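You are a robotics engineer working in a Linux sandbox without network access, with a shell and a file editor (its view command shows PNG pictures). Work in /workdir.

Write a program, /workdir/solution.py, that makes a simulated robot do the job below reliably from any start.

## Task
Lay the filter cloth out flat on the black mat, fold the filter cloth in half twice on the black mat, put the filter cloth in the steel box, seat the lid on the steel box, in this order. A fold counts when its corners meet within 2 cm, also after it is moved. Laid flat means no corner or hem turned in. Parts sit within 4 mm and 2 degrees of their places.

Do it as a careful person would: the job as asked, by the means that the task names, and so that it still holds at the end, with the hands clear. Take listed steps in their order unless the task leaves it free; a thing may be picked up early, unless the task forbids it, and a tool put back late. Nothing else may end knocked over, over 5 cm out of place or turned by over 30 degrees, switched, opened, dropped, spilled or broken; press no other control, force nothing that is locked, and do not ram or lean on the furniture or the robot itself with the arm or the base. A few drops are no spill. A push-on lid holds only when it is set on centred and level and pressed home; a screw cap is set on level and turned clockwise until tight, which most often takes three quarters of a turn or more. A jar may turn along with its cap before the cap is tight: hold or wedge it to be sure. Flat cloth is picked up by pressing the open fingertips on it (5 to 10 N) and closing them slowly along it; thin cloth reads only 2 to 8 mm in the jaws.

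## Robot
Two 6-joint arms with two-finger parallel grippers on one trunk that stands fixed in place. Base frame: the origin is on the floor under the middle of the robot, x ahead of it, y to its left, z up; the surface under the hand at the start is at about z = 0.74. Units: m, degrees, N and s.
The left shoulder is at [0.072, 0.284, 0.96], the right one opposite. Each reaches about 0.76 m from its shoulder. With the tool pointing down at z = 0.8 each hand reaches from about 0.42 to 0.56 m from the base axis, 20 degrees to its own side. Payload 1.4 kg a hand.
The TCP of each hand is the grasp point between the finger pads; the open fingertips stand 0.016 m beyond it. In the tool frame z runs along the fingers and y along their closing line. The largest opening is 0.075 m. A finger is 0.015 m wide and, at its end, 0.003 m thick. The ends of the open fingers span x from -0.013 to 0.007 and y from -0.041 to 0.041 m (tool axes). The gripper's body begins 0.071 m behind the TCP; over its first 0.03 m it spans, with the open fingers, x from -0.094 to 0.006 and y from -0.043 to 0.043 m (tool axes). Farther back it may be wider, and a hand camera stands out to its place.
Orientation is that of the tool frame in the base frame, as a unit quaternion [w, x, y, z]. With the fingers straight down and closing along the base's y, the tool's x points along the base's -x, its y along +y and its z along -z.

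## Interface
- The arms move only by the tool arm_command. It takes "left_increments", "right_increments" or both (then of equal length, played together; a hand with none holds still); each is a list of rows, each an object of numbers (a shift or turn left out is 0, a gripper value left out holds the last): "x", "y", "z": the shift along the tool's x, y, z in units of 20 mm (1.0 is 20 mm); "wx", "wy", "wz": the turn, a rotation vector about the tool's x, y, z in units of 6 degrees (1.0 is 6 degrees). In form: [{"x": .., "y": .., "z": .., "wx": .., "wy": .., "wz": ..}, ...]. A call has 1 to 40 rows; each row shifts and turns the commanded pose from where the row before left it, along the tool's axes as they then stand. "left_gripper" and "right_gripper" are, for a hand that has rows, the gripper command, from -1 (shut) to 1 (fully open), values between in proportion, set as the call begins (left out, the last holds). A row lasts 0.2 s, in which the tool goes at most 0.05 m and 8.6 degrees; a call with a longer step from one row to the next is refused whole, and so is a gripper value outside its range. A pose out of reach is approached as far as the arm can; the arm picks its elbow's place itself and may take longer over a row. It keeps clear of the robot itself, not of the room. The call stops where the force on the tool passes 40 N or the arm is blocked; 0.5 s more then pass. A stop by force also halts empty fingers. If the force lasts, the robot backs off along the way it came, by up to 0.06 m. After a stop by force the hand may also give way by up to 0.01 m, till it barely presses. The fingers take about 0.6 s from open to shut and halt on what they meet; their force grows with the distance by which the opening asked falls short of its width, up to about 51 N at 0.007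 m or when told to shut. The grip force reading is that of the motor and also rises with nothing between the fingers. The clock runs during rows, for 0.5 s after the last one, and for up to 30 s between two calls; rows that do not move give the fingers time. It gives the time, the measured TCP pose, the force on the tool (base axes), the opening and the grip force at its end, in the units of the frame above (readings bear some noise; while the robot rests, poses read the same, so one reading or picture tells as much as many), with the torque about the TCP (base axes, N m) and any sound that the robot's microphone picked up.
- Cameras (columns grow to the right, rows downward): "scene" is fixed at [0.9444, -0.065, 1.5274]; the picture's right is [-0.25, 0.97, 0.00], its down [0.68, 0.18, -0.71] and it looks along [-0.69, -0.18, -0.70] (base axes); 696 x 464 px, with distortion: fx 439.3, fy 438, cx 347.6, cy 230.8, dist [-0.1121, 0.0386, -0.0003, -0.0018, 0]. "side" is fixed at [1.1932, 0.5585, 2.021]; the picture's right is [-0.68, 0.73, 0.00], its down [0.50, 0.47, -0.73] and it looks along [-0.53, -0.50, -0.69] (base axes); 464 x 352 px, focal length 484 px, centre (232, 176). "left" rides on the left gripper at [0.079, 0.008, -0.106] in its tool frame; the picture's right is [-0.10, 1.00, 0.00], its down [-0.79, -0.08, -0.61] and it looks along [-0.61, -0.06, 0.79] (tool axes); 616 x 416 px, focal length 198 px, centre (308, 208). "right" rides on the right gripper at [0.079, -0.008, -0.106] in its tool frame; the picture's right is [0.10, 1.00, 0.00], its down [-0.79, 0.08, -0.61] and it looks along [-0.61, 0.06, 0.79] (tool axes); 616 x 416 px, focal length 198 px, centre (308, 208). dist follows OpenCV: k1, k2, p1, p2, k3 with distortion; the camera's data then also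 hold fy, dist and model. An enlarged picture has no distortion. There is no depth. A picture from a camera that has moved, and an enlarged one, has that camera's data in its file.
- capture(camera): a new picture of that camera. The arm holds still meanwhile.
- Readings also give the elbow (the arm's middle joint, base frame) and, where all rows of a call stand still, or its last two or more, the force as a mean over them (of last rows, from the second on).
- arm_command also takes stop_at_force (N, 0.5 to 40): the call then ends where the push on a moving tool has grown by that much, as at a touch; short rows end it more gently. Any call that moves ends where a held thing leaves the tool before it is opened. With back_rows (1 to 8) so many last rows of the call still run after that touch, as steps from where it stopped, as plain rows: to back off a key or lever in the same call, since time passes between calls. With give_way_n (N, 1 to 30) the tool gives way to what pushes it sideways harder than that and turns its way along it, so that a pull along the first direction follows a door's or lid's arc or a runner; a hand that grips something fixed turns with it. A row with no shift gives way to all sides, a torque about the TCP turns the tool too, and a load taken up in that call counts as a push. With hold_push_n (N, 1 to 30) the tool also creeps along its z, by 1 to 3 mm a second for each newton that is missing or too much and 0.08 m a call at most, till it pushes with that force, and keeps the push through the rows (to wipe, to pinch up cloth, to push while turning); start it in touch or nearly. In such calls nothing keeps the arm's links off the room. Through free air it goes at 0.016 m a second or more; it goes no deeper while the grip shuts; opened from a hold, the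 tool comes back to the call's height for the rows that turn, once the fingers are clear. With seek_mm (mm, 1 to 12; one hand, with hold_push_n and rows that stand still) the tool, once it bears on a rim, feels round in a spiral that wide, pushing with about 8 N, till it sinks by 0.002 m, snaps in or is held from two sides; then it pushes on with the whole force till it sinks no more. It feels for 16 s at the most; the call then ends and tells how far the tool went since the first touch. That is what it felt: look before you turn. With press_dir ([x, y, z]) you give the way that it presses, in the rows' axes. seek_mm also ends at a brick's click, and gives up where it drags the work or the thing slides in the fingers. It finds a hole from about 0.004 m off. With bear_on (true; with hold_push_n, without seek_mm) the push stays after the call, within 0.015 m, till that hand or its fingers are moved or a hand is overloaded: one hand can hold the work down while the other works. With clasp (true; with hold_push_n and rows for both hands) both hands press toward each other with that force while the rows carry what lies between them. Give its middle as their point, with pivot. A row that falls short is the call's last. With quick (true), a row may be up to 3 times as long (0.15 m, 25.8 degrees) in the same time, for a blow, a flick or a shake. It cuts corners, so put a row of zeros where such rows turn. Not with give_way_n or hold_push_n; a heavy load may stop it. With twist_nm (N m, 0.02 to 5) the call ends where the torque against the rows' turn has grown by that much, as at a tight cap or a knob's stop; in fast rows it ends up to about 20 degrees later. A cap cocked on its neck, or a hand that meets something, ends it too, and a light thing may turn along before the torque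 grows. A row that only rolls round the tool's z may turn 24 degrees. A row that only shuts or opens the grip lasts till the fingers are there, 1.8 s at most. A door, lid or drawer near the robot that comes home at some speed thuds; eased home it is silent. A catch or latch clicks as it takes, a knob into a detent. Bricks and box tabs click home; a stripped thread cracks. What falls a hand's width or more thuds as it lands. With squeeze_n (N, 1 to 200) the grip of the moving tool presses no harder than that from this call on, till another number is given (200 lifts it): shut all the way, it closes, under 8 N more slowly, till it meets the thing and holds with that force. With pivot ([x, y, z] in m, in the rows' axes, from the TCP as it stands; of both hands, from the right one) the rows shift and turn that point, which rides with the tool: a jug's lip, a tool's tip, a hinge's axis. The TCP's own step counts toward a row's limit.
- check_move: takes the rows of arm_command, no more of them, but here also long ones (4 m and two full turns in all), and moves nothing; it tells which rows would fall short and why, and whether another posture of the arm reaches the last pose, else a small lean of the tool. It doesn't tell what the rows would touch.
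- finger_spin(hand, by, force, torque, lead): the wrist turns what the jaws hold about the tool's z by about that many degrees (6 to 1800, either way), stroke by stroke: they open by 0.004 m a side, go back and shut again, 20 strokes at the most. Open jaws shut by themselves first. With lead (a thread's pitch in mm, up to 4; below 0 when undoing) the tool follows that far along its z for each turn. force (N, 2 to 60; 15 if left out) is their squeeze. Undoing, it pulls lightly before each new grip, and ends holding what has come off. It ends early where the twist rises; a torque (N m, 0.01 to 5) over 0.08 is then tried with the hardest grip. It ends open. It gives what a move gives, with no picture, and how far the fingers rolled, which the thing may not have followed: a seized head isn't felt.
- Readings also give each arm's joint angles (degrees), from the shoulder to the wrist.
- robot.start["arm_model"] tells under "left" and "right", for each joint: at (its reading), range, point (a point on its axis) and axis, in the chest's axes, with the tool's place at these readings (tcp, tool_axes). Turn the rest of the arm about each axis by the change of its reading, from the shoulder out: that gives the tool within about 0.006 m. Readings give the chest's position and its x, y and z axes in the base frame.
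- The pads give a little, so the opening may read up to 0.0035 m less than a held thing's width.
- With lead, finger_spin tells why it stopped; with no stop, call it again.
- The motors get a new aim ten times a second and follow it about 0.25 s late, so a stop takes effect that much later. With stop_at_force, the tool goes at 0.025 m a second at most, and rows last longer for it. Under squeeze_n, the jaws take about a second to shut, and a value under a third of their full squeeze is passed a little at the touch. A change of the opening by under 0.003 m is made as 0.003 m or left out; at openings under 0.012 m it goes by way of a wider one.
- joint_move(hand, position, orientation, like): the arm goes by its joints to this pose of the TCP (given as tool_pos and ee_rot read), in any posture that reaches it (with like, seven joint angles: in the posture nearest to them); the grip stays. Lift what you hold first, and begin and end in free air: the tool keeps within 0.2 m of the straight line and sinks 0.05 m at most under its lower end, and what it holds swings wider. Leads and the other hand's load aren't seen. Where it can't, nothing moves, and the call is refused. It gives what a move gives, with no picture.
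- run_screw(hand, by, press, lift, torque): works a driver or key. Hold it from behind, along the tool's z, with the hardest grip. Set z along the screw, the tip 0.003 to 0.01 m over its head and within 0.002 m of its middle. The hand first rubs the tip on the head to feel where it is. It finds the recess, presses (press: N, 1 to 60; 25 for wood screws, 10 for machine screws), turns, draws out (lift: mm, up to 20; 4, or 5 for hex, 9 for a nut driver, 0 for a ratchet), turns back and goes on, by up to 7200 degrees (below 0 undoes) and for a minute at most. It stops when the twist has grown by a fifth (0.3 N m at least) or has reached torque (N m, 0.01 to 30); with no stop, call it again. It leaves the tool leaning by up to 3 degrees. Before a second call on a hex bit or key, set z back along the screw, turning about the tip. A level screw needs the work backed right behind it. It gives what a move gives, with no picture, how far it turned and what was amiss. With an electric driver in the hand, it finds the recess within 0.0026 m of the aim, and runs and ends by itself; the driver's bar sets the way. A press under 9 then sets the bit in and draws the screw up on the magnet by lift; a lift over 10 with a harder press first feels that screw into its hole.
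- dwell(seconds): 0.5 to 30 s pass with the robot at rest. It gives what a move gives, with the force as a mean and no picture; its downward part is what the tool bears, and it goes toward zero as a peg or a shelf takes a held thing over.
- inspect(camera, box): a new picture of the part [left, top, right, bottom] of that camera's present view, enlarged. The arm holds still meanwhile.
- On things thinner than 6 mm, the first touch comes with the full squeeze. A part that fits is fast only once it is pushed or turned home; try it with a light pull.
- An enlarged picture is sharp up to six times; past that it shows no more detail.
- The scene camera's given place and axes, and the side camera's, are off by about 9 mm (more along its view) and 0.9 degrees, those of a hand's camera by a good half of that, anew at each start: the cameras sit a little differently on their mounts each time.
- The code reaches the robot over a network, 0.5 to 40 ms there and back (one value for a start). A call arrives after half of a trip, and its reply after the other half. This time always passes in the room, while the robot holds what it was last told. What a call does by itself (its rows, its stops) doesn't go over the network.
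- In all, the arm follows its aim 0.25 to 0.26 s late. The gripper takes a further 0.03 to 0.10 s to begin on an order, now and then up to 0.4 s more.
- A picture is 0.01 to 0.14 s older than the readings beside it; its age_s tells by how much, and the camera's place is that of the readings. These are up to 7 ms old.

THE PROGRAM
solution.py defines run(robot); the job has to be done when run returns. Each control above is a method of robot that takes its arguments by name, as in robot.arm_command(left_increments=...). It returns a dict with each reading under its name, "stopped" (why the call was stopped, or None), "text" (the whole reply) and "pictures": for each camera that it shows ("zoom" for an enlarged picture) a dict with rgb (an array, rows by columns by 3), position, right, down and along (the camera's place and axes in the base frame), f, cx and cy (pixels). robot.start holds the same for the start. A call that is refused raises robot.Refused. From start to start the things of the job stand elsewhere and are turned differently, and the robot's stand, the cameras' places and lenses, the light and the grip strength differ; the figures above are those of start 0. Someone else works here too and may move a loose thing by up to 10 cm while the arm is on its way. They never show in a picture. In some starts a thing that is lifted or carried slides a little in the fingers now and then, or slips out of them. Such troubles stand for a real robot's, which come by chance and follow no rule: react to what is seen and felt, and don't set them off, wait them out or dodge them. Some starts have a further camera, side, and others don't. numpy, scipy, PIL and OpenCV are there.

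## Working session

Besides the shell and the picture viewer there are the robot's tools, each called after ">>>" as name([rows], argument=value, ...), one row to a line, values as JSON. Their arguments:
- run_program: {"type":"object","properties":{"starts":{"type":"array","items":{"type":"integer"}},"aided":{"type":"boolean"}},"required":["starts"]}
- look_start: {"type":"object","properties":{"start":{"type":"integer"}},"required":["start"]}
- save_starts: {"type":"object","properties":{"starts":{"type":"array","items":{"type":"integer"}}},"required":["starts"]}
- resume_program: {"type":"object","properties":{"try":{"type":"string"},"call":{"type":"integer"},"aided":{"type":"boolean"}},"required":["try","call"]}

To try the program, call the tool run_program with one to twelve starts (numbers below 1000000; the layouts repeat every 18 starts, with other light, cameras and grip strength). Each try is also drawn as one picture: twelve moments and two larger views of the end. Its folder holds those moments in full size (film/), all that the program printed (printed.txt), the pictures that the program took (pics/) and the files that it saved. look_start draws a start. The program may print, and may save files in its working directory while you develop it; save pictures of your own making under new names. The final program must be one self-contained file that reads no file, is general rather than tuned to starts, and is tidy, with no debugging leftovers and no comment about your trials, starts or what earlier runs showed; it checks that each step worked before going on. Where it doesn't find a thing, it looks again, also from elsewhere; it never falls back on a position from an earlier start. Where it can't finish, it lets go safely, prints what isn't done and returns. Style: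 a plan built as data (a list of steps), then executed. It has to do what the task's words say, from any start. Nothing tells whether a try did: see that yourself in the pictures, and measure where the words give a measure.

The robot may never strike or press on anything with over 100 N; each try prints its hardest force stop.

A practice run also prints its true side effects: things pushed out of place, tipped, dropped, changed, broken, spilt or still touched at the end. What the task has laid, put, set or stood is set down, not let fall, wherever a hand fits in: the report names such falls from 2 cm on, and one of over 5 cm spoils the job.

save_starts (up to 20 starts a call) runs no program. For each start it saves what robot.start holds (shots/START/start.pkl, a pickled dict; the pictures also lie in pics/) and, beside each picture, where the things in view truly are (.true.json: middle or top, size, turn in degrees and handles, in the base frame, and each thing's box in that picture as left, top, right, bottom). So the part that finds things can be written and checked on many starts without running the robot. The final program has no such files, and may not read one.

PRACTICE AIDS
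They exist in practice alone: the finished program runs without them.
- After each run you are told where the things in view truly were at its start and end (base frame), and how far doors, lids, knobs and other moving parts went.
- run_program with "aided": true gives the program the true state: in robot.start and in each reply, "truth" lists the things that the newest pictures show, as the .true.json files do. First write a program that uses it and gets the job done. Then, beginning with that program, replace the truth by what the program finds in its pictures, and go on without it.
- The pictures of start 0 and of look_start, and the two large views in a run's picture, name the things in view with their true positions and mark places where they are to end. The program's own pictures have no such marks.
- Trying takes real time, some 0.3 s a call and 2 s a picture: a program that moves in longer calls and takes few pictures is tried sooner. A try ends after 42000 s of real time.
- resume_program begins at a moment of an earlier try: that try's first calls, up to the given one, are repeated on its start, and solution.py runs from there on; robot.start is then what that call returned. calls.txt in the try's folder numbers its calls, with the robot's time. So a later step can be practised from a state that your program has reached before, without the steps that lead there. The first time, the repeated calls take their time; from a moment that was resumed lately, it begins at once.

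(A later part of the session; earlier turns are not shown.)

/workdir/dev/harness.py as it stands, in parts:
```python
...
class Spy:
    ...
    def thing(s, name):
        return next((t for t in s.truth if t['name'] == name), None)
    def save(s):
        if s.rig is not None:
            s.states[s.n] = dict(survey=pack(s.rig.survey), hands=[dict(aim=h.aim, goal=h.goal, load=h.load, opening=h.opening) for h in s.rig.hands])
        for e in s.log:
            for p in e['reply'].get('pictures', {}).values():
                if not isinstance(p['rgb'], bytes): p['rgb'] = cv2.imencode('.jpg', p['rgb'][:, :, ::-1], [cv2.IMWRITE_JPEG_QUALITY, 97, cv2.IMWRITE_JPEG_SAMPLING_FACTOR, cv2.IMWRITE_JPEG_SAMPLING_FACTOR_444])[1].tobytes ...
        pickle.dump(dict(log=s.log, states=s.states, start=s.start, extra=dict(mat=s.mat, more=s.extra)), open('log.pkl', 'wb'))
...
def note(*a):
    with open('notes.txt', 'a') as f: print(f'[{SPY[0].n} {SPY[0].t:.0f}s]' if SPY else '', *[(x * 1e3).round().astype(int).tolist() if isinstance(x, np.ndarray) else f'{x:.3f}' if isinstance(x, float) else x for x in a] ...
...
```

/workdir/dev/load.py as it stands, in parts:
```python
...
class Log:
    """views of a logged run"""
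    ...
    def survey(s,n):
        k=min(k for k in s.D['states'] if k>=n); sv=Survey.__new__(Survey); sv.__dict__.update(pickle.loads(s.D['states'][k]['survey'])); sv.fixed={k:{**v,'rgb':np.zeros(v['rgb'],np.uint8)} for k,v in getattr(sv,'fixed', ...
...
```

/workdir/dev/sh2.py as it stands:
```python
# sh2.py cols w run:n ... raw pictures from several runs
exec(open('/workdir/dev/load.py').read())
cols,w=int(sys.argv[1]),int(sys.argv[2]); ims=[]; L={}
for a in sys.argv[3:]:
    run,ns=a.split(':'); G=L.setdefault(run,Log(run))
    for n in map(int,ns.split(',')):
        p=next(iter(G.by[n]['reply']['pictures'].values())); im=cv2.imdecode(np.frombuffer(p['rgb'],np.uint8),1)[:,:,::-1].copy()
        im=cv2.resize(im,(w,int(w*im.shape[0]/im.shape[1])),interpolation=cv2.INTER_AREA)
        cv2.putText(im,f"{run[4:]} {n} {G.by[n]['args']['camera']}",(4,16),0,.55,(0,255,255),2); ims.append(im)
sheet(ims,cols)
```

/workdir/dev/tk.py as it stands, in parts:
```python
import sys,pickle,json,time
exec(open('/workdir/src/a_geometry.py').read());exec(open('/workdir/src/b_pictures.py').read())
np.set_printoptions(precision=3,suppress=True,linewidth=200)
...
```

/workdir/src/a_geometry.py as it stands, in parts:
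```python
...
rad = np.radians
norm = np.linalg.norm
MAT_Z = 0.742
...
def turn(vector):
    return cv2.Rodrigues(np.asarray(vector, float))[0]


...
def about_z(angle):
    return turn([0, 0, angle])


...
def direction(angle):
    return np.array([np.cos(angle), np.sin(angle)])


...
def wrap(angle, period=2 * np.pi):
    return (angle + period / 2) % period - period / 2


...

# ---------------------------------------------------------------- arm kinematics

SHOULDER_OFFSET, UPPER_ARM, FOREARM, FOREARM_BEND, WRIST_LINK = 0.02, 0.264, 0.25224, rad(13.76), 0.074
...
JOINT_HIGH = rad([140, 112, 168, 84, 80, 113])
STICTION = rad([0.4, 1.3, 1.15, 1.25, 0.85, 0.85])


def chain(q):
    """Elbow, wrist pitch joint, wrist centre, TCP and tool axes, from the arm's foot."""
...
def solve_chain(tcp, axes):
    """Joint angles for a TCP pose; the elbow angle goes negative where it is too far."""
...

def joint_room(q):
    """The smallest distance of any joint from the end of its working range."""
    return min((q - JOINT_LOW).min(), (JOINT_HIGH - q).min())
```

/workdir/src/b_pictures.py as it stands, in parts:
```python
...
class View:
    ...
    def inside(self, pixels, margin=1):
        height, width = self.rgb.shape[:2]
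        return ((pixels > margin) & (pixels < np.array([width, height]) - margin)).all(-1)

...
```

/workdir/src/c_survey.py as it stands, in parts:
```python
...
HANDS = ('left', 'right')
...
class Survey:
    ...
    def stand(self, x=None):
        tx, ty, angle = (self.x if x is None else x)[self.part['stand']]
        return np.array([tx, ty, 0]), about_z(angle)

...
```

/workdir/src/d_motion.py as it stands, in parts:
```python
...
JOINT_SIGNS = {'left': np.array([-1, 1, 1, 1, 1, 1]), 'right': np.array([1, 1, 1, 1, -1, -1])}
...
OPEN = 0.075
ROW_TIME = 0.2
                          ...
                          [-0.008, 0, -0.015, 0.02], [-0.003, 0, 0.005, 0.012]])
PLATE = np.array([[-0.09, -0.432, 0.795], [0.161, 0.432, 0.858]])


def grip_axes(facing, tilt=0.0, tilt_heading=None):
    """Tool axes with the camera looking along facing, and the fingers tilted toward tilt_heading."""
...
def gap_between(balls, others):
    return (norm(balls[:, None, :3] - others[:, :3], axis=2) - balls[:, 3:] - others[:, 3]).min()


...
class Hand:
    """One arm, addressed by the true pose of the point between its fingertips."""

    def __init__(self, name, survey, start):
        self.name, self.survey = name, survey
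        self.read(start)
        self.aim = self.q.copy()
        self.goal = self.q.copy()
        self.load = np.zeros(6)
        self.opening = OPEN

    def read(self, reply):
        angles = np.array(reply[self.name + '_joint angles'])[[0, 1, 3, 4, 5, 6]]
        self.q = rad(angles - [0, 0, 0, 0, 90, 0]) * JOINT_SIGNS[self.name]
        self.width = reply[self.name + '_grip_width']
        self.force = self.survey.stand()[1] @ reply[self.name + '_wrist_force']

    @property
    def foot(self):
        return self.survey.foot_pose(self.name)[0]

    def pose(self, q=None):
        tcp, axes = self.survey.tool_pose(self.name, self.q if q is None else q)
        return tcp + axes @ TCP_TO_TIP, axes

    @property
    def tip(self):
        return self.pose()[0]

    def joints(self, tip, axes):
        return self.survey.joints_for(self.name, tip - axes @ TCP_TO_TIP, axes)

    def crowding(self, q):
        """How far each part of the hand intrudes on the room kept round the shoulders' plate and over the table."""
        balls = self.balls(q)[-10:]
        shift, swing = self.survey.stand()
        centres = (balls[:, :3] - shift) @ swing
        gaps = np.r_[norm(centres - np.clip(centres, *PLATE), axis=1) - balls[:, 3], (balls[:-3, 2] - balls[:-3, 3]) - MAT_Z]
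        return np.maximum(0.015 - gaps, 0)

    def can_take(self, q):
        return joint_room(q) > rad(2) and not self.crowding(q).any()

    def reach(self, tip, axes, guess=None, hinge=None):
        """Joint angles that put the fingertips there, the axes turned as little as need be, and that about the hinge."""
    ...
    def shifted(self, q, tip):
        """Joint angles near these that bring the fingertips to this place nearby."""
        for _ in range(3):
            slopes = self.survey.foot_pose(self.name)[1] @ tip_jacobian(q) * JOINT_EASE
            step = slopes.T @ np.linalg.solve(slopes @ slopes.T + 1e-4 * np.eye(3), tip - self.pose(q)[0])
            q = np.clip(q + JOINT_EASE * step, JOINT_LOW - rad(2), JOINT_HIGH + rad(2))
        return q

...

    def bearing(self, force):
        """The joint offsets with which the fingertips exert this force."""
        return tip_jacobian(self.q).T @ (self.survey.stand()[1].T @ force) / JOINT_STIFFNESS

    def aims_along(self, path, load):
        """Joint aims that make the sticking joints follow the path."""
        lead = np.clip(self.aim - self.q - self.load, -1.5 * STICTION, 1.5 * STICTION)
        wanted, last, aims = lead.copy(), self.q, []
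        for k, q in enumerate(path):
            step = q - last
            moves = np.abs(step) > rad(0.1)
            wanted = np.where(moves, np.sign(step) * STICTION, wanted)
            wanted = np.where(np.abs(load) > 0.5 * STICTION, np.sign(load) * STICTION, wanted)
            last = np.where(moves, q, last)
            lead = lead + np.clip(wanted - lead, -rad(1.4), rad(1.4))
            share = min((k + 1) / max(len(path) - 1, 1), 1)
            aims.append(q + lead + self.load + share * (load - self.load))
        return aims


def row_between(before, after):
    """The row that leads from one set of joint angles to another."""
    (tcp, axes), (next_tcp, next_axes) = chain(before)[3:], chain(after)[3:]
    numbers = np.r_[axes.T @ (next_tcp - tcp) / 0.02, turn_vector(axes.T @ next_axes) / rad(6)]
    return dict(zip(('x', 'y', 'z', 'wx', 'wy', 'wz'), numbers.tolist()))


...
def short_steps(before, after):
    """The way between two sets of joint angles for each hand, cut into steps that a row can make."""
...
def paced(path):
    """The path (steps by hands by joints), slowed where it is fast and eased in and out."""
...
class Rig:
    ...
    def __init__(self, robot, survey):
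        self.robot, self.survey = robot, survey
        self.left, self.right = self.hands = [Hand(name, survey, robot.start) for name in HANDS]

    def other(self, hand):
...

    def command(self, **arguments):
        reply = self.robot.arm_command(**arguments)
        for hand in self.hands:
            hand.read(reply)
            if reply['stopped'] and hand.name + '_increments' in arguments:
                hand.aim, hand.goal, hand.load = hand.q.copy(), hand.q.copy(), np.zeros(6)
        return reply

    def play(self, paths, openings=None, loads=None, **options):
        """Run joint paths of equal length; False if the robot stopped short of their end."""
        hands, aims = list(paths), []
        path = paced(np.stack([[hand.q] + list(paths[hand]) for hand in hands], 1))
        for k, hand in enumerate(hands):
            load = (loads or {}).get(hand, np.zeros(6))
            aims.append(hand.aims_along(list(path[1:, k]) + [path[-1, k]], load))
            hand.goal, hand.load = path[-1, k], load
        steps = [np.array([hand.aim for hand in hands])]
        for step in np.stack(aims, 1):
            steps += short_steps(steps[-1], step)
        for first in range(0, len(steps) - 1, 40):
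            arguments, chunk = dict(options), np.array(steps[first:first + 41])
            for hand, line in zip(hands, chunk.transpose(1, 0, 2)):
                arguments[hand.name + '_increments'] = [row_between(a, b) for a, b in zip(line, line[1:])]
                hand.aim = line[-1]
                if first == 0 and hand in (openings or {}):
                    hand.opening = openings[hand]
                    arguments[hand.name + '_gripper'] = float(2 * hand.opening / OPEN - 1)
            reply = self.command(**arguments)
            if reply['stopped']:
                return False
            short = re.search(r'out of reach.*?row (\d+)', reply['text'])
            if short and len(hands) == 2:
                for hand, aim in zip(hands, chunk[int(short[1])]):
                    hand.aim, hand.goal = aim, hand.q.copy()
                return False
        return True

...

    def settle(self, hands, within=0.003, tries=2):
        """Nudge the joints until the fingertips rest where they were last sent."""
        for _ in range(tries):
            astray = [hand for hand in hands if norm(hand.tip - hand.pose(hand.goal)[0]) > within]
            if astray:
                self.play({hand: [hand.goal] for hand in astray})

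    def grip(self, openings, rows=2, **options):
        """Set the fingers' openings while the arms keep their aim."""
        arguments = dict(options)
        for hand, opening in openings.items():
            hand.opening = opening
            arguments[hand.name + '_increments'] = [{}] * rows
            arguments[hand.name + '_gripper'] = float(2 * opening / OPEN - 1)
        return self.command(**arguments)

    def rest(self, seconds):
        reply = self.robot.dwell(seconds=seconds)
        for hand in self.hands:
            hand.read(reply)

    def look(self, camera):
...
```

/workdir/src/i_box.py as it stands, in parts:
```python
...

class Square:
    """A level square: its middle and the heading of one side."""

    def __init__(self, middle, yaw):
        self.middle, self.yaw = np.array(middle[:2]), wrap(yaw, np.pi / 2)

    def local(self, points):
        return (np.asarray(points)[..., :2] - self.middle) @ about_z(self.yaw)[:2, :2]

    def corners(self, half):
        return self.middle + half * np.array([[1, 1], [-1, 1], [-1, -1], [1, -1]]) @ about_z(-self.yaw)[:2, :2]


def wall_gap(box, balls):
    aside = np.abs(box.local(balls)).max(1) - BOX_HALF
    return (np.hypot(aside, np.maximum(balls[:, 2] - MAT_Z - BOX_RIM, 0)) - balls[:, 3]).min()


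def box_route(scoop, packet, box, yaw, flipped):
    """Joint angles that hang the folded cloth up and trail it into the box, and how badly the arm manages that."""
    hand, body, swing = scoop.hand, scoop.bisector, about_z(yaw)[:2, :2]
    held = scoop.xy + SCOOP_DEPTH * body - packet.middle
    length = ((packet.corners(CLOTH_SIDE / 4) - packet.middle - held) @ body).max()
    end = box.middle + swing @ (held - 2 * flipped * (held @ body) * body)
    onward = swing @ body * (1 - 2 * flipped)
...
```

View /workdir/dev/t.png

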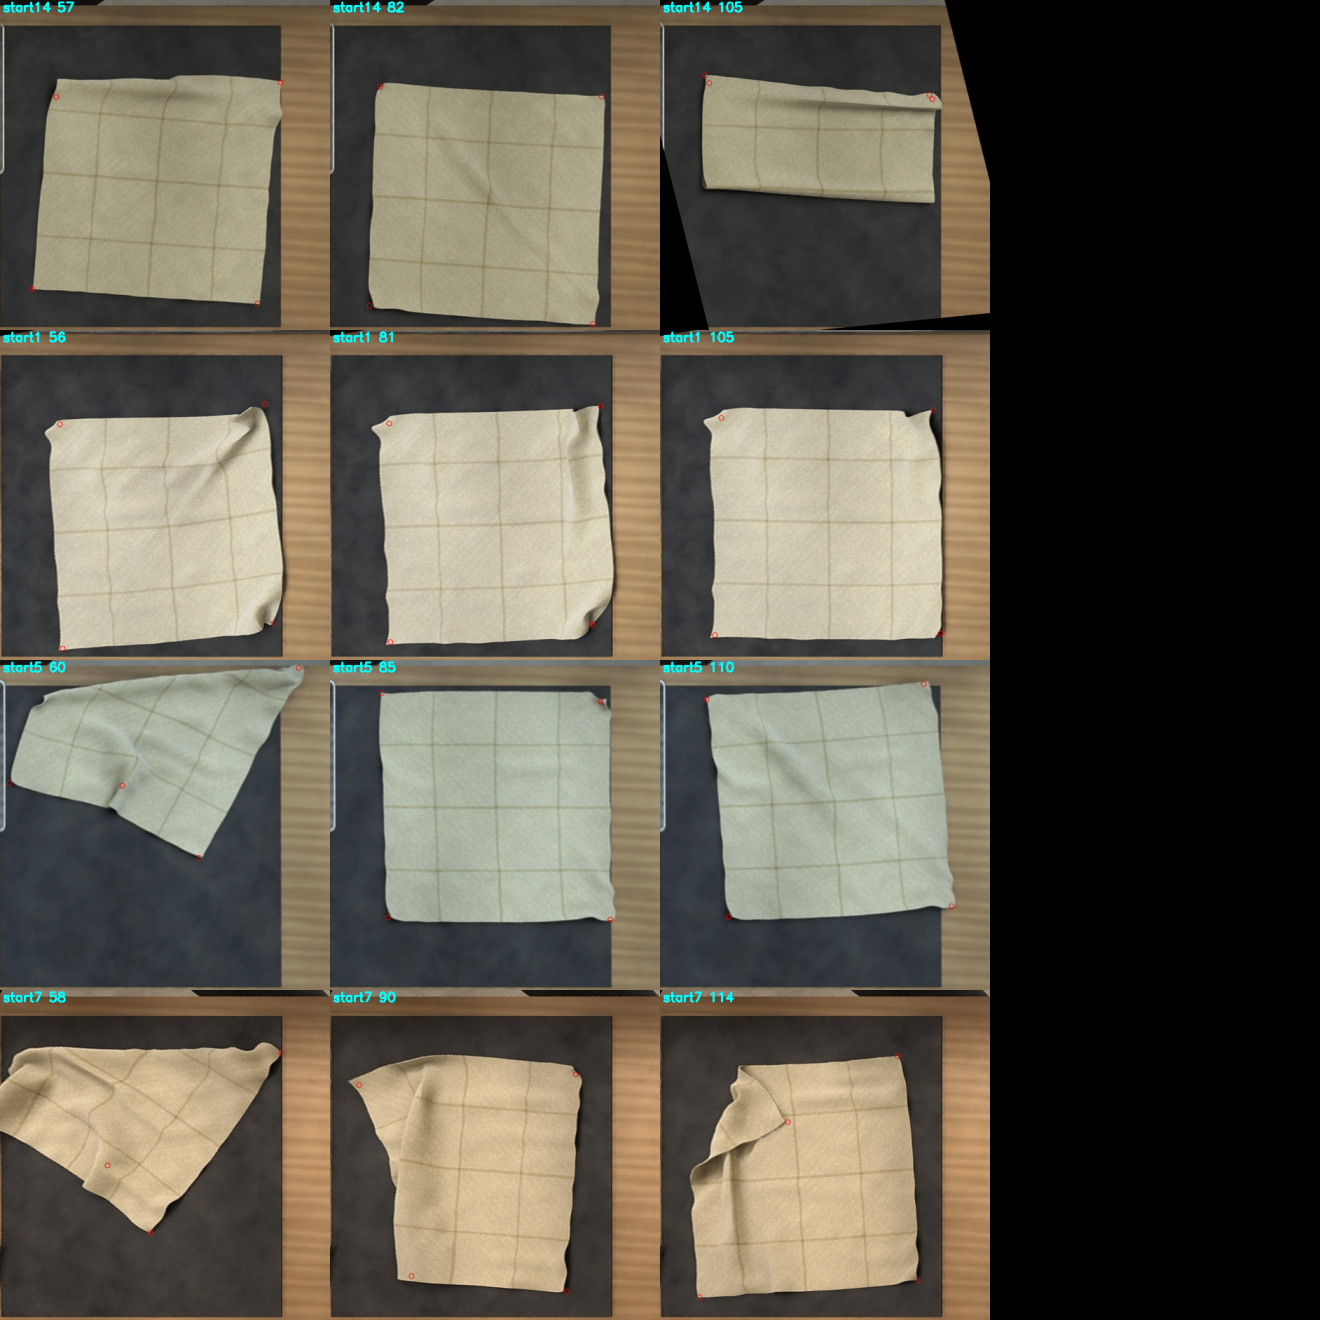

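```bash
cd /workdir && cat > dev/q1.py <<'E'
exec(open('/workdir/dev/load.py').read())
G=Log('010_start14')
for n in (82,105):
    print(json.dumps(G.by[n]['reply']['truth']))
print(G.by[111]['reply']['text'][:1500])
E
python3 dev/q1.py; ls runs/010_start14; cat runs/010_start14/printed.txt | head -30; nproc; free -g
```

```text
[{"name": "filter cloth", "centre": [0.468, -0.05, 0.743], "corners": [[0.615, -0.215, 0.756], [0.641, 0.104, 0.744], [0.316, 0.116, 0.744], [0.302, -0.2, 0.753]], "top_z": 0.756, "own_corners": [[0.302, -0.2, 0.753], [0.316, 0.116, 0.744], [0.641, 0.104, 0.744], [0.615, -0.215, 0.756]], "lies_open": 0.99}, {"name": "black mat", "top": [0.43, -0.07, 0.742], "size": [0.4, 0.43], "yaw": -90.0}, {"name": "cloth box", "top": [0.331, -0.39, 0.744], "size": [0.2, 0.2], "yaw": -90.0}, {"name": "steel lid", "centre": [0.608, -0.395, 0.757], "size": [0.21, 0.21, 0.034], "yaw": 176.0, "tilt": 0, "foot_top_z": [0.74, 0.774]}, {"name": "steel box", "centre": [0.331, -0.39, 0.765], "size": [0.206, 0.206, 0.05], "yaw": -90.0, "tilt": 0, "foot_top_z": [0.74, 0.79]}]
[{"name": "filter cloth", "centre": [0.379, -0.047, 0.745], "corners": [[0.448, -0.212, 0.755], [0.468, 0.113, 0.749], [0.314, 0.113, 0.748], [0.286, -0.207, 0.743]], "top_z": 0.759, "own_corners": [[0.297, -0.201, 0.744], [0.32, 0.117, 0.745], [0.314, 0.113, 0.748], [0.286, -0.207, 0.743]], "lies_open": 0.49}, {"name": "black mat", "top": [0.43, -0.07, 0.742], "size": [0.4, 0.43], "yaw": -90.0}, {"name": "cloth box", "top": [0.331, -0.39, 0.744], "size": [0.2, 0.2], "yaw": -90.0}, {"name": "steel lid", "centre": [0.608, -0.395, 0.757], "size": [0.21, 0.21, 0.034], "yaw": 176.0, "tilt": 0, "foot_top_z": [0.74, 0.774]}, {"name": "steel box", "centre": [0.331, -0.39, 0.765], "size": [0.206, 0.206, 0.05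], "yaw": -90.0, "tilt": 0, "foot_top_z": [0.74, 0.79]}]
time_s: 173.7
left_tool_pos: [0.3595, 0.1031, 0.9343]
left_ee_rot: [0.158, 0.436, 0.884, -0.058]
left_wrist_force: [-3.6, 2.5, -1.6]
left_torque: [0.1, 0.06, 0.12]
left_grip_width: 0.0399
left_finger_force: 0.0
left_joint angles: [33.6, 11.2, 0.0, 102.5, 47.4, 85.8, -18.2]
left_elbow: [0.1189, 0.261, 1.2191]
right_tool_pos: [0.2865, -0.0158, 0.9551]
right_ee_rot: [0.138, -0.404, 0.902, 0.061]
right_wrist_force: [-2.9, -3.8, -1.9]
right_torque: [-0.03, 0.1, 0.04]
right_grip_width: 0.0399
right_finger_force: 0.1
right_joint angles: [51.5, 13.6, 0.0, 94.5, 54.6, 91.1, 3.2]
right_elbow: [0.1109, -0.2361, 1.217]
right hand out of reach, approached as far as the arm can: row 6 (row 6: the arm would meet the other arm; short by 0.012 m and 0.0 degrees)
left joints allow a turn about the tool's z of: [0.0, -140.0]
right joints allow a turn about the tool's z of: [120.0, -120.0]
chest position: [0.0, -0.0001, 0.9599]
chest axes: [[1.0, 0.0, 0.0], [0.0, 1.0, 0.0], [0.0, 0.0, 1.0]]
calls.txt
film
film.png
log.pkl
notes.txt
pics
printed.txt
solution.py
fold
    raise Failed('the corners cannot be taken')
<run_path>.Failed: the corners cannot be taken

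2
               total        used        free      shared  buff/cache   available
Mem:               3           0           3           0           0           3
Swap:              0           0           0
```

```bash
cd /workdir && cat > dev/q2.py <<'E'
exec(open('/workdir/dev/load.py').read())
import os
rows=[]
for run in sorted(os.listdir('/workdir/runs')):
    if not run.startswith('010'): continue
    G=Log(run); prev=None; bad=False
    for e in G.log:
        r=e['reply']
        if 'left_joint angles' not in r: continue
        q=[rad(np.array(r[h+'_joint angles'])[[0,1,3,4,5,6]]-[0,0,0,0,90,0])*JOINT_SIGNS[h] for h in HANDS]
        if e['name']=='arm_command':
            if r['stopped'] or 'out of reach' in r['text']: break
            for i,h in enumerate(HANDS):
                inc=e['args'].get(h+'_increments')
                if inc and prev is not None and e['aims'] is not None:
                    aim=e['aims'][i]; tcp,A=chain(aim)[3:]; path=[aim]
                    for row in inc[::-1][:4]:
                        A=A@turn(-rad(6)*np.array([row.get(k,0) for k in('wx','wy','wz')])); tcp=tcp-A@np.array([row.get(k,0) for k in 'xyz'])*.02; path.append(solve_chain(tcp,A))
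                    z=chain(q[i])[3][2]+.96-MAT_Z
                    rows.append(np.r_[int(run.split('start')[1]),i,z,r[h+'_grip_width'],q[i],aim-q[i],q[i]-prev[i],path[0]-path[-1]])
        prev=q
R=np.array(rows); np.save('/tmp/R.npy',R); print(len(R))
R=R[(R[:,2]>.028)&(R[:,3]>.01)]
q,lead,moved,last=R[:,4:10],np.degrees(R[:,10:16]),np.degrees(R[:,16:22]),np.degrees(R[:,22:28])
for j in range(6):
    for d in(1,-1):
        m=(d*last[:,j]>.8)&(d*moved[:,j]>1.5)
        out=np.array([np.hypot(*chain(x)[2][:2]) for x in q[m]])
        if m.sum()<5: continue
        c=np.polyfit(out-.35,lead[m,j],1)
        per=[lead[m&(R[:,0]==s)&(R[:,1]==h),j] for s in set(R[:,0]) for h in(0,1)]
        print(j,d,m.sum(),'mean %.2f sd %.2f'%(lead[m,j].mean(),lead[m,j].std()),'vs reach',c.round(2),'res %.2f'%np.std(lead[m,j]-np.polyval(c,out-.35)),'between %.2f'%np.std([p.mean() for p in per if len(p)>2]),'within %.2f'%np.mean([p.std() for p in per if len(p)>2]))
E
python3 dev/q2.py
```

```text
789
0 1 64 mean 0.41 sd 0.19 vs reach [-0.14  0.41] res 0.19 between 0.09 within 0.10
0 -1 77 mean -0.47 sd 0.21 vs reach [ 0.   -0.47] res 0.21 between 0.09 within 0.13
1 1 149 mean 1.32 sd 0.62 vs reach [2.35 1.19] res 0.56 between 0.22 within 0.49
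1 -1 105 mean -0.91 sd 0.42 vs reach [-4.71 -1.48] res 0.24 between 0.17 within 0.37
2 1 107 mean 0.76 sd 0.60 vs reach [-2.92  0.81] res 0.55 between 0.30 within 0.44
2 -1 163 mean -1.16 sd 0.87 vs reach [ 1.17 -1.14] res 0.86 between 0.28 within 0.52
3 1 121 mean 1.27 sd 0.24 vs reach [-0.73  1.18] res 0.24 between 0.16 within 0.15
3 -1 174 mean -1.23 sd 0.72 vs reach [ 1.54 -1.31] res 0.71 between 0.23 within 0.44
4 1 26 mean 1.05 sd 0.17 vs reach [-0.19  1.05] res 0.17 between 0.10 within 0.08
4 -1 24 mean -1.06 sd 0.18 vs reach [-0.11 -1.05] res 0.18 between 0.13 within 0.05
5 1 121 mean 0.97 sd 0.22 vs reach [-0.19  0.97] res 0.22 between 0.14 within 0.16
5 -1 93 mean -0.91 sd 0.21 vs reach [ 0.02 -0.91] res 0.21 between 0.11 within 0.16
```

```bash
cd /workdir && cat > dev/q3.py <<'E'
exec(open('/workdir/dev/load.py').read())
R=np.load('/tmp/R.npy'); R=R[(R[:,2]>.028)&(R[:,3]>.01)]
q,lead,moved,last=R[:,4:10],np.degrees(R[:,10:16]),np.degrees(R[:,16:22]),np.degrees(R[:,22:28])
def feats(x):
    e,j,w,t,A=chain(x); o=np.r_[direction(x[0]),0]; g=w+A@[0,0,.05]
    return [1,e@o,(j-e)@o,(g-j)@o]
F=np.array([feats(x) for x in q])
import matplotlib; matplotlib.use('Agg'); import matplotlib.pyplot as plt
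fig,ax=plt.subplots(2,3,figsize=(14,8))
for j in (1,2,3):
    for d in(1,-1):
        m=(d*last[:,j]>.8)&(d*moved[:,j]>1.5)
        X=F[m][:,[0]+list(range(j,4))]
        c=least_squares(lambda c:X@c-lead[m,j],np.zeros(X.shape[1]),loss='soft_l1',f_scale=.1).x
        res=lead[m,j]-X@c; print(j,d,c.round(2),'mad %.2f'%np.median(abs(res)))
        ax[0,j-1].plot(X@c,lead[m,j],'.'); ax[1,j-1].plot(last[m,j],res,'.')
plt.savefig('/workdir/dev/t.png',dpi=80)
E
python3 dev/q3.py
```

```text
Traceback (most recent call last):
  File "/workdir/dev/q3.py", line 8, in <module>
    import matplotlib; matplotlib.use('Agg'); import matplotlib.pyplot as plt
    ^^^^^^^^^^^^^^^^^
ModuleNotFoundError: No module named 'matplotlib'
```

```bash
cd /workdir && cat > dev/q3.py <<'E'
exec(open('/workdir/dev/load.py').read())
R=np.load('/tmp/R.npy'); R=R[(R[:,2]>.028)&(R[:,3]>.01)]
q,lead,moved,last=R[:,4:10],np.degrees(R[:,10:16]),np.degrees(R[:,16:22]),np.degrees(R[:,22:28])
def feats(x):
    e,j,w,t,A=chain(x); o=np.r_[direction(x[0]),0]; g=w+A@[0,0,.05]
    return [1,e@o,(j-e)@o,(g-j)@o]
F=np.array([feats(x) for x in q])
for j in (1,2,3):
    for d in(1,-1):
        m=(d*last[:,j]>.8)&(d*moved[:,j]>1.5)
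        X=F[m][:,[0]+list(range(j,4))]
        c=least_squares(lambda c:X@c-lead[m,j],np.zeros(X.shape[1]),loss='cauchy',f_scale=.15).x
        res=lead[m,j]-X@c; print(j,d,c.round(2),'mad %.2f'%np.median(abs(res)),np.percentile(res,[2,10,25,75,90,98]).round(2))
        for lo,hi in((.8,2),(2,4),(4,8),(8,50)):
            k=(abs(last[m,j])>lo)&(abs(last[m,j])<hi)
            if k.sum()>2: print('    speed',lo,k.sum(),np.percentile(res[k],[10,50,90]).round(2))
print(np.percentile(F,[5,50,95],axis=0))
E
python3 dev/q3.py
```

```text
1 1 [0.48 2.66 1.56 0.29] mad 0.15 [-1.21 -0.32 -0.12  0.19  0.53  1.32]
    speed 0.8 11 [-0.11  0.1   0.13]
    speed 2 38 [-0.31 -0.02  0.61]
    speed 4 61 [-0.29 -0.    0.27]
    speed 8 39 [-1.    0.02  0.84]
1 -1 [ -3.45  -7.77  13.17 -13.03] mad 0.15 [-0.46 -0.32 -0.17  0.13  0.22  0.58]
    speed 0.8 3 [-0.14 -0.1   0.07]
    speed 2 25 [-0.41 -0.05  0.19]
    speed 4 63 [-0.31 -0.02  0.18]
    speed 8 14 [-0.14  0.19  0.61]
2 1 [ 1.04 -1.99  6.01] mad 0.19 [-1.51 -0.45 -0.16  0.25  0.38  0.73]
    speed 0.8 40 [-0.73  0.06  0.44]
    speed 2 20 [-0.95 -0.05  0.38]
    speed 4 46 [-0.26 -0.02  0.34]
2 -1 [-1.25 -0.14  0.  ] mad 0.24 [-1.64 -0.38 -0.15  0.34  0.67  2.44]
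    speed 0.8 48 [-0.23  0.04  0.56]
    speed 2 45 [-0.29  0.    0.45]
    speed 4 28 [-0.36 -0.01  0.36]
    speed 8 42 [-1.53  0.1   1.92]
3 1 [1.29 0.47] mad 0.17 [-0.58 -0.4  -0.19  0.14  0.25  0.36]
    speed 0.8 21 [-0.41 -0.11  0.21]
    speed 2 24 [-0.43 -0.02  0.18]
    speed 4 32 [-0.24  0.03  0.27]
    speed 8 44 [-0.35  0.03  0.25]
3 -1 [-1.18 -1.39] mad 0.24 [-0.88 -0.42 -0.22  0.26  0.45  1.2 ]
    speed 0.8 10 [-0.3   0.42  1.29]
    speed 2 105 [-0.42  0.03  0.39]
    speed 4 28 [-0.28  0.11  0.47]
    speed 8 31 [-0.37 -0.12  0.36]
[[ 1.    -0.108  0.164 -0.007]
 [ 1.     0.118  0.227  0.03 ]
 [ 1.     0.272  0.252  0.083]]
```

```bash
cd /workdir && python3 dev/sh2.py 3 620 010_start14:97,98,100,101,105,106
```

```text
(no output)
```

View /workdir/dev/t.png

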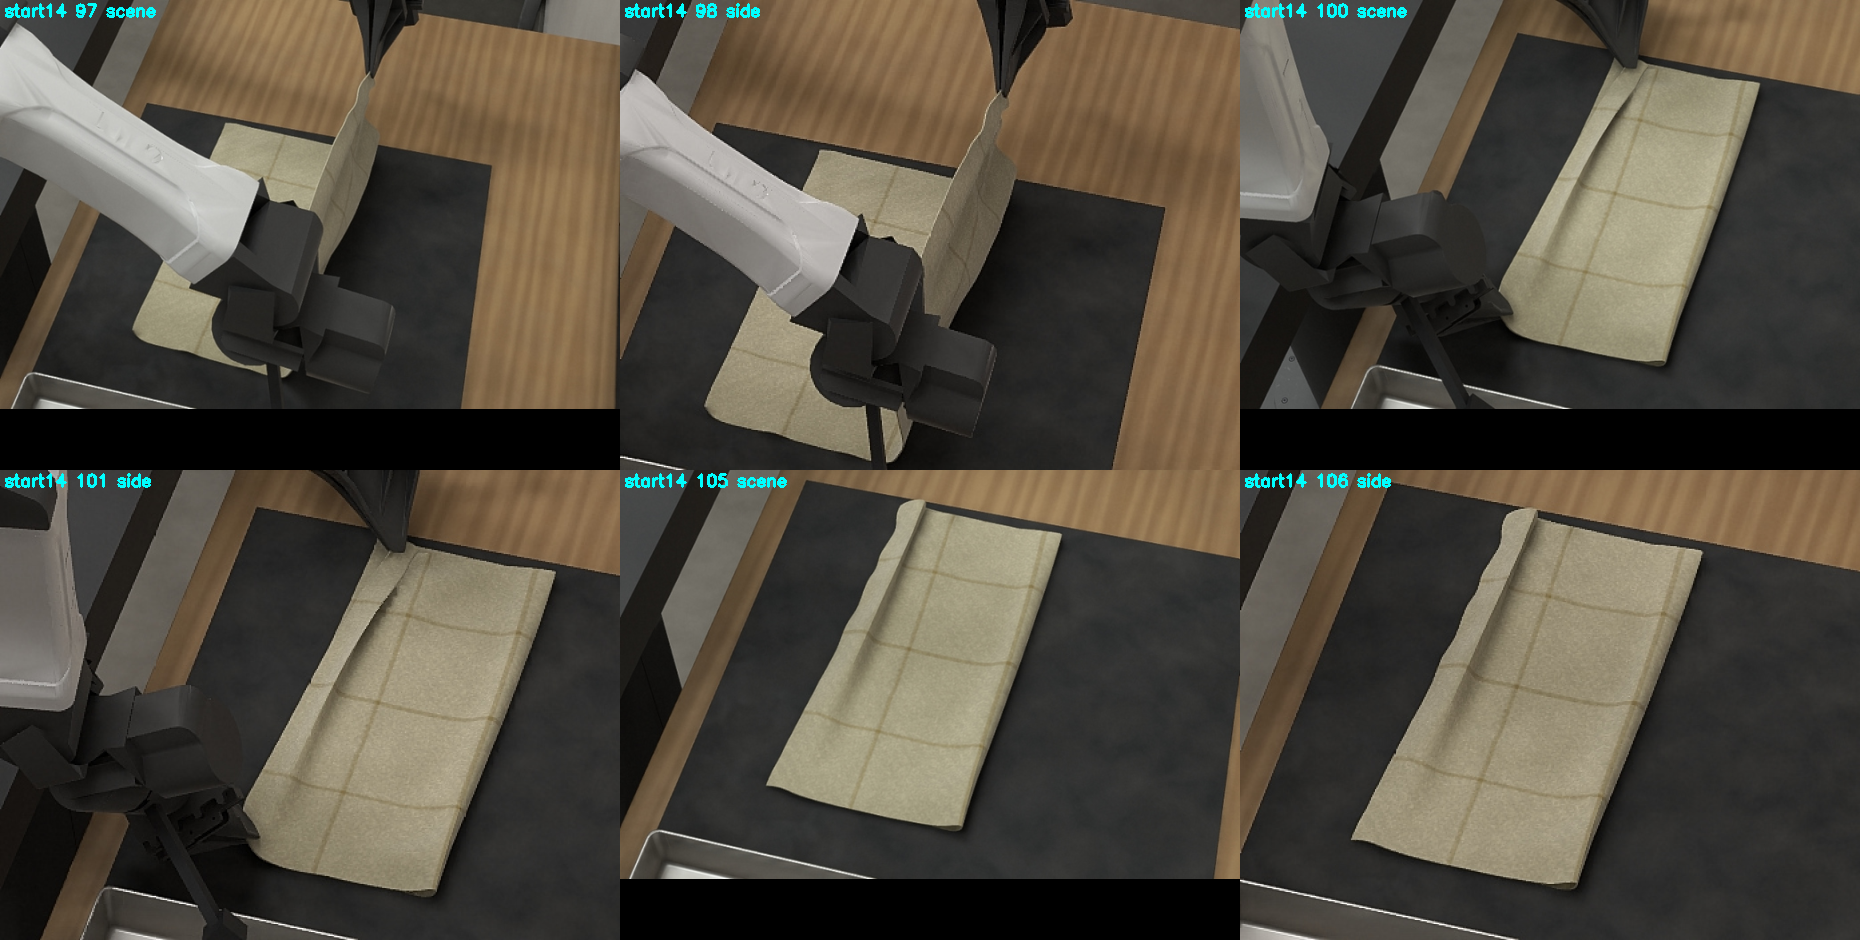

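```bash
cd /workdir && cp -r src /tmp/src_old && python3 - <<'E'
import re
p='src/a_geometry.py'; s=open(p).read()
s=s.replace("""STICTION = rad([0.4, 1.3, 1.15, 1.25, 0.85, 0.85])
""","")
s=s.replace('''def joint_room(q):''','''def stiction(q):
    """How far each joint trails its aim; the shoulder's friction grows with its load."""
    return rad([0.44, max(0.85 + 0.9 * np.sin(q[1]), 0.6), 1.1, 1.25, 1.05, 0.95])


def joint_room(q):''')
s=s.replace('''# ---------------------------------------------------------------- arm kinematics
''','''class Square:
    """A level square with upright walls: its middle, the heading of one side, half its side and its height."""

    def __init__(self, middle, yaw, half, height=0.0):
        self.middle, self.yaw, self.half, self.height = np.array(middle[:2]), wrap(yaw, np.pi / 2), half, height

    def local(self, points):
        return (np.asarray(points)[..., :2] - self.middle) @ about_z(self.yaw)[:2, :2]

    def corners(self):
        return self.middle + self.half * np.array([[1, 1], [-1, 1], [-1, -1], [1, -1]]) @ about_z(-self.yaw)[:2, :2]

    def outside(self, points):
        """How far the points lie outside the square, seen from above; negative inside."""
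        beyond = np.abs(self.local(points)) - self.half
        return norm(np.maximum(beyond, 0), axis=-1) + np.minimum(beyond.max(-1), 0)

    def gaps(self, balls):
        """How far each ball (x, y, z, radius) is from the walls."""
        return np.hypot(self.outside(balls), np.maximum(balls[:, 2] - MAT_Z - self.height, 0)) - balls[:, 3]


# ---------------------------------------------------------------- arm kinematics
''')
open(p,'w').write(s)

p='src/d_motion.py'; s=open(p).read()
s=s.replace('''PLATE = np.array([[-0.09, -0.432, 0.795], [0.161, 0.432, 0.858]])
''','''PLATE = np.array([[-0.09, -0.432, 0.795], [0.161, 0.432, 0.858]])
PLATE_MARGINS = np.array([0.017, 0.015, 0.017, 0.017, 0.034, 0.035, 0.015, 0.016, 0.038, 0.038, 0.048])
ARM_GAP = 0.02
''')
s=s.replace('''    def __init__(self, name, survey, start):
        self.name, self.survey = name, survey
''','''    def __init__(self, name, survey, start, obstacles):
        self.name, self.survey, self.obstacles = name, survey, obstacles
''')
a=s.index('    def crowding(self, q):'); b=s.index('    def can_take')
s=s[:a]+'''    def crowding(self, q):
        """How far each part of the hand intrudes on the room kept round the robot, the table and the things on it."""
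        balls = self.balls(q)[-11:]
        shift, swing = self.survey.stand()
        centres = (balls[:, :3] - shift) @ swing
        gaps = [norm(centres - np.clip(centres, *PLATE), axis=1) - balls[:, 3] - PLATE_MARGINS,
                norm(balls[3:, :2] - self.foot[:2], axis=1) - balls[3:, 3] - 0.07,
                balls[:-3, 2] - balls[:-3, 3] - MAT_Z - 0.015]
        gaps += [thing.gaps(balls[:-2]) - 0.008 for thing in self.obstacles.values()]
        return np.maximum(-np.concatenate(gaps), 0)

'''+s[b:]
s=s.replace('''    def bearing(self, force):''','''    def fingers(self, q, opening):
        """Balls that cover the fingers at this opening."""
        tip, axes = self.pose(q)
        return np.array([np.r_[tip + axes @ [x, side * (opening / 2 + y), z], radius] for side in (1, -1)
                         for x, y, z, radius in ((0, 0, -0.006, 0.008), (-0.004, 0.002, -0.024, 0.012),
                                                 (-0.01, 0.004, -0.045, 0.018))])

    def bearing(self, force):''')
a=s.index('    def aims_along'); b=s.index('def row_between')
s=s[:a]+'''    def aims_along(self, path, load):
        """Joint aims that make the sticking joints follow the path."""
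        usual = stiction(self.q)
        lead = np.clip(self.aim - self.q - self.load, -1.8 * usual, 1.8 * usual)
        ways = first_ways = np.sign(lead)
        surplus = np.maximum(np.abs(lead) - usual, -rad(0.15)) * (np.abs(lead) > 0.6 * usual) * (not self.load.any())
        driven, last, aims = np.zeros(6, bool), self.q, []
        for k, q in enumerate(path):
            moves, presses = np.abs(q - last) > rad(0.1), np.abs(load) > 0.5 * usual
            ways = np.where(presses, np.sign(load), np.where(moves, np.sign(q - last), ways))
            driven, last = driven | moves | presses, np.where(moves, q, last)
            kept = (ways == first_ways) * (np.abs(q - self.q) < rad(15)) * ~presses
            lead = lead + driven * np.clip(ways * (stiction(q) + kept * surplus) - lead, -rad(1.6), rad(1.6))
            share = min((k + 1) / max(len(path) - 1, 1), 1)
            aims.append(q + lead + self.load + share * (load - self.load))
        return aims


'''+s[b:]
s=s.replace('''        self.robot, self.survey = robot, survey
        self.left, self.right = self.hands = [Hand(name, survey, robot.start) for name in HANDS]
''','''        self.robot, self.survey, self.obstacles = robot, survey, {}
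        self.left, self.right = self.hands = [Hand(name, survey, robot.start, self.obstacles) for name in HANDS]
''')
a=s.index('    def command(self'); b=s.index('    def play(')
s=s[:a]+'''    def read(self, reply):
        for hand in self.hands:
            hand.read(reply)
        return reply

    def anchor(self, hand):
        """Make the pose where the hand is its commanded pose, after a move that ended early."""
        hand.aim, hand.goal, hand.load = hand.q.copy(), hand.q.copy(), np.zeros(6)
        tcp, axes = chain(hand.q)[3:]
        angles = np.degrees(hand.q * JOINT_SIGNS[hand.name]) + [0, 0, 0, 0, 90, 0]
        try:
            self.read(self.robot.joint_move(hand=hand.name, position=(self.survey.foot[hand.name] + tcp).tolist(),
                                            orientation=np.roll(Rotation.from_matrix(axes).as_quat(), 1).tolist(),
                                            like=np.insert(angles, 2, 0).tolist()))
        except self.robot.Refused:
            note('anchor refused')
            hand.astray = True
        else:
            hand.astray = False

    def command(self, hands, **arguments):
        """One call that moves these hands; False if it ended early."""
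        reply = self.read(self.robot.arm_command(**arguments))
        early = bool(reply['stopped']) or len(hands) == 2 and 'out of reach' in reply['text']
        for hand in hands:
            if early or hand.astray and hand.tip[2] > MAT_Z + 0.06:
                self.anchor(hand)
        return not early

'''+s[b:]
s=s.replace('''        self.opening = OPEN

    def read(self, reply):
        angles''','''        self.opening, self.astray = OPEN, False

    def read(self, reply):
        angles''')
a=s.index('            reply = self.command(**arguments)\n            if reply'); b=s.index('    def settle(')
s=s[:a]+'''            if not self.command(hands, **arguments):
                return False
        return True

    def trace(self, routes, speed, rows=1):
        """Joint paths that lead the fingertips along straight lines through lists of joint angles, in step."""
        paths = {hand: [] for hand in routes}
        stops = {hand: [(hand.pose(q)[0], q) for q in [hand.q] + route] for hand, route in routes.items()}
        for k in range(len(next(iter(routes.values())))):
            legs = {hand: stop[k] + stop[k + 1] for hand, stop in stops.items()}
            count = max(max(norm(end - tip) / (speed * ROW_TIME), np.abs(end_q - q).max() / rad(12))
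                        for tip, q, end, end_q in legs.values())
            for share in np.linspace(0, 1, max(int(np.ceil(count)), rows) + 1)[1:]:
                for hand, (tip, q, end, end_q) in legs.items():
                    paths[hand].append(hand.shifted(q + share * (end_q - q), tip + share * (end - tip)))
        return paths

    def line(self, routes, speed=0.2, rows=1, **extras):
        return self.play(self.trace(routes, speed, rows), **extras)

    def swing(self, goals, **extras):
        """Go to these joint angles by the shortest way."""
        count = int(max(np.abs(q - hand.q).max() / rad(12) for hand, q in goals.items())) + 2
        return self.play({hand: np.linspace(hand.q, q, count)[1:] for hand, q in goals.items()}, **extras)

    def travel(self, goals, **extras):
        """Go through free air to these joint angles, one hand waiting for the other where they would meet."""
        paths = self.trace({hand: [q] for hand, q in goals.items()}, 0.25)
        count = len(next(iter(paths.values())))
        balls = [[hand.balls(q) for q in [hand.q] + paths.get(hand, [hand.q] * count)] for hand in self.hands]

        def steps(wait):
            return np.clip(np.arange(count + abs(wait) + 1)[:, None] - np.maximum([wait, -wait], 0), 0, count)

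        def gap(wait):
            return min(gap_between(balls[0][i], balls[1][j]) for i, j in steps(wait))

        wait = max((0, -count // 2, count // 2, -count, count), key=lambda wait: min(gap(wait), ARM_GAP))
        return self.play({hand: [([hand.q] + paths[hand])[k] for k in ks[1:]]
                          for hand, ks in zip(self.hands, steps(wait).T) if hand in goals}, **extras)

'''+s[b:]
s=s.replace('''        return self.command(**arguments)

    def rest(self, seconds):
        reply = self.robot.dwell(seconds=seconds)
        for hand in self.hands:
            hand.read(reply)
''','''        return self.command(list(openings), **arguments)

    def rest(self, seconds):
        self.read(self.robot.dwell(seconds=seconds))
''')
open(p,'w').write(s)
E
grep -n "STICTION" src/*.py; python3 - <<'E'
import re,glob
for f in sorted(glob.glob('/workdir/runs/*/log.pkl'))[-30:]:
    import pickle
    D=pickle.load(open(f,'rb'))
    for e in D['log']:
        r=e['reply']
        if e['name']=='arm_command' and (r['stopped'] or 'out of reach' in r['text']):
            print(f.split('/')[3],e['n'],len([k for k in e['args'] if 'incr' in k]),r['stopped'],[l[:230] for l in r['text'].split('\n') if 'out of reach' in l or 'stop' in l]); break
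E
```

```text
008_start13 112 2 None ['left hand out of reach, approached as far as the arm can: row 9 (row 9: the arm would meet the other arm; short by 0.011 m and 3.0 degrees)', 'right hand out of reach, approached as far as the arm can: row 9 (row 9: the arm would meet the other arm; short by 0.01 m and 2.0 degrees)']
008_start16 29 1 None ["left hand out of reach, approached as far as the arm can: row 1 (row 1: the arm can't take that pose from this posture; short by 0.0 m and 3.0 degrees)"]
008_start2 95 2 stopped in row 3 (right hand): the held thing left the tool; the commanded pose is now the measured one ['stopped in row 3 (right hand): the held thing left the tool; the commanded pose is now the measured one']
008_start6 70 2 stopped in row 3 (right hand): the held thing left the tool; the commanded pose is now the measured one ['stopped in row 3 (right hand): the held thing left the tool; the commanded pose is now the measured one']
008_start9 46 2 None ['left hand out of reach, approached as far as the arm can: row 3 (row 3: the arm would meet the other arm; short by 0.024 m and 4.0 degrees)']
009_start17 126 2 stopped in row 2 (left hand): the held thing left the tool; the commanded pose is now the measured one ['stopped in row 2 (left hand): the held thing left the tool; the commanded pose is now the measured one']
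010_start1 54 2 None ["left hand out of reach, approached as far as the arm can: row 1 (row 1: the arm would meet the robot's body; short by 0.014 m and 2.0 degrees)"]
010_start10 102 2 None ["left hand out of reach, approached as far as the arm can: row 22 (row 22: the arm would meet the robot's body; short by 0.008 m and 2.0 degrees)"]
010_start12 51 2 None ["right hand out of reach, approached as far as the arm can: row 22 (row 22: the arm would meet the robot's body; short by 0.004 m and 0.0 degrees)"]
010_start13 85 2 stopped in row 4 (right hand): the force on the tool passed its limit at 41 N (the readings are from after the stop); the commanded pose is now the measured one ['stops so far: 1, the hardest at 41 N', 'stopped in row 4 (right hand): the force on the tool passed its limit at 41 N (the readings are from after the stop); the commanded pose is now the measured one']
010_start14 55 2 None ["left hand out of reach, approached as far as the arm can: row 1 (row 1: the arm would meet the robot's body; short by 0.015 m and 2.0 degrees)"]
010_start17 69 2 stopped in row 1 (right hand): the force on the tool passed its limit at 40 N (the readings are from after the stop); the commanded pose is now the measured one ['stops so far: 1, the hardest at 40 N', 'stopped in row 1 (right hand): the force on the tool passed its limit at 40 N (the readings are from after the stop); the commanded pose is now the measured one']
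010_start2 55 2 None ["left hand out of reach, approached as far as the arm can: row 1 (row 1: the arm can't take that pose from this posture; short by 0.0 m and 3.0 degrees)"]
010_start5 104 2 None ["left hand out of reach, approached as far as the arm can: row 22 (row 22: the arm would meet the robot's body; short by 0.013 m and 1.0 degrees)"]
010_start8 50 2 None ["left hand out of reach, approached as far as the arm can: row 23 (row 23: the arm would meet the robot's body; short by 0.01 m and 1.0 degrees)"]
011_start0 37 1 stopped in row 8 (right hand): the held thing left the tool; the commanded pose is now the measured one ['stopped in row 8 (right hand): the held thing left the tool; the commanded pose is now the measured one']
011_start12 46 1 None ["right hand out of reach, approached as far as the arm can: row 6 (row 6: the arm would meet the robot's body; short by 0.015 m and 1.0 degrees)"]
011_start8 46 1 None ["right hand out of reach, approached as far as the arm can: row 8 (row 8: the arm would meet the robot's body; short by 0.025 m and 2.0 degrees)"]
```

```bash
cd /workdir && python3 - <<'E'
p='src/d_motion.py'; s=open(p).read()
a=s.index('    def anchor(self, hand):'); b=s.index('    def trace(')
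s=s[:a]+'''    def anchor(self, hand):
        """Make the pose where the hand is its commanded pose, which is unknown after a row fell short."""
        q = hand.q.copy()
        tcp, axes = chain(q)[3:]
        angles = np.degrees(q * JOINT_SIGNS[hand.name]) + [0, 0, 0, 0, 90, 0]
        with suppress(self.robot.Refused):
            self.read(self.robot.joint_move(hand=hand.name, position=(self.survey.foot[hand.name] + tcp).tolist(),
                                            orientation=np.roll(Rotation.from_matrix(axes).as_quat(), 1).tolist(),
                                            like=np.insert(angles, 2, 0).tolist()))
            hand.aim, hand.astray = q, False
        note('anchor', hand.name, not hand.astray)

    def command(self, steps, **arguments):
        """One call that leads the hands' aims through these steps; its reply, and the number of rows that ran."""
        for hand, aims in steps.items():
            arguments[hand.name + '_increments'] = [row_between(a, b) for a, b in zip([hand.aim] + aims, aims)]
        reply = self.read(self.robot.arm_command(**arguments))
        short = dict(re.findall(r'(\\w+) hand out of reach.*?row (\\d+)', reply['text'])) if len(steps) == 2 else {}
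        count = min([len(aims)] + [int(row) for row in short.values()])
        for hand, aims in steps.items():
            hand.aim, hand.astray = aims[count - 1], hand.astray or hand.name in short
            if reply['stopped']:
                hand.aim, hand.goal, hand.load, hand.astray = hand.q.copy(), hand.q.copy(), np.zeros(6), False
            if hand.astray and hand.tip[2] > MAT_Z + 0.025:
                self.anchor(hand)
        return reply, count

    def set_jaws(self, openings):
        for hand, opening in openings.items():
            hand.opening = opening
        return {hand.name + '_gripper': float(2 * opening / OPEN - 1) for hand, opening in openings.items()}

    def play(self, paths, openings=None, loads=None, **options):
        """Run joint paths of equal length; False if the robot stopped short of their end."""
        hands, aims = list(paths), []
        path = paced(np.stack([[hand.q] + list(paths[hand]) for hand in hands], 1))
        for k, hand in enumerate(hands):
            load = (loads or {}).get(hand, np.zeros(6))
            aims.append(hand.aims_along(list(path[1:, k]) + [path[-1, k]], load))
            hand.goal, hand.load = path[-1, k], load
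        steps = [np.array([hand.aim for hand in hands])]
        for step in np.stack(aims, 1):
            steps += short_steps(steps[-1], step)
        steps, jaws, setbacks = steps[1:], self.set_jaws(openings or {}), 0
        while steps:
            chunk = (short_steps(np.array([hand.aim for hand in hands]), steps[0]) + steps[1:])
            reply, count = self.command({hand: [step[k] for step in chunk[:40]] for k, hand in enumerate(hands)},
                                        **jaws, **options)
            setbacks += count < len(chunk[:40])
            if reply['stopped'] or 'meet the other arm' in reply['text'] or setbacks > 3:
                return False
            steps, jaws = chunk[count:], {}
        return True

'''+s[b:]
a=s.index('    def grip(self'); b=s.index('    def rest(')
s=s[:a]+'''    def grip(self, openings, rows=2, **options):
        """Set the fingers' openings while the arms keep their aim."""
        self.command({hand: [hand.aim] * rows for hand in openings}, **self.set_jaws(openings), **options)

'''+s[b:]
open(p,'w').write(s)
p='src/a_geometry.py'; s=open(p).read()
s=s.replace("import re\n","import re\nfrom contextlib import suppress\n")
open(p,'w').write(s)
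E
python3 - <<'E'
exec(open('/workdir/dev/load.py').read())
q=np.array([.1,.3,1.2,.2,.1,.4]); print(row_between(q,q))
E
```

```text
{'x': 0.0, 'y': 0.0, 'z': 0.0, 'wx': 0.0, 'wy': 0.0, 'wz': 0.0}
```

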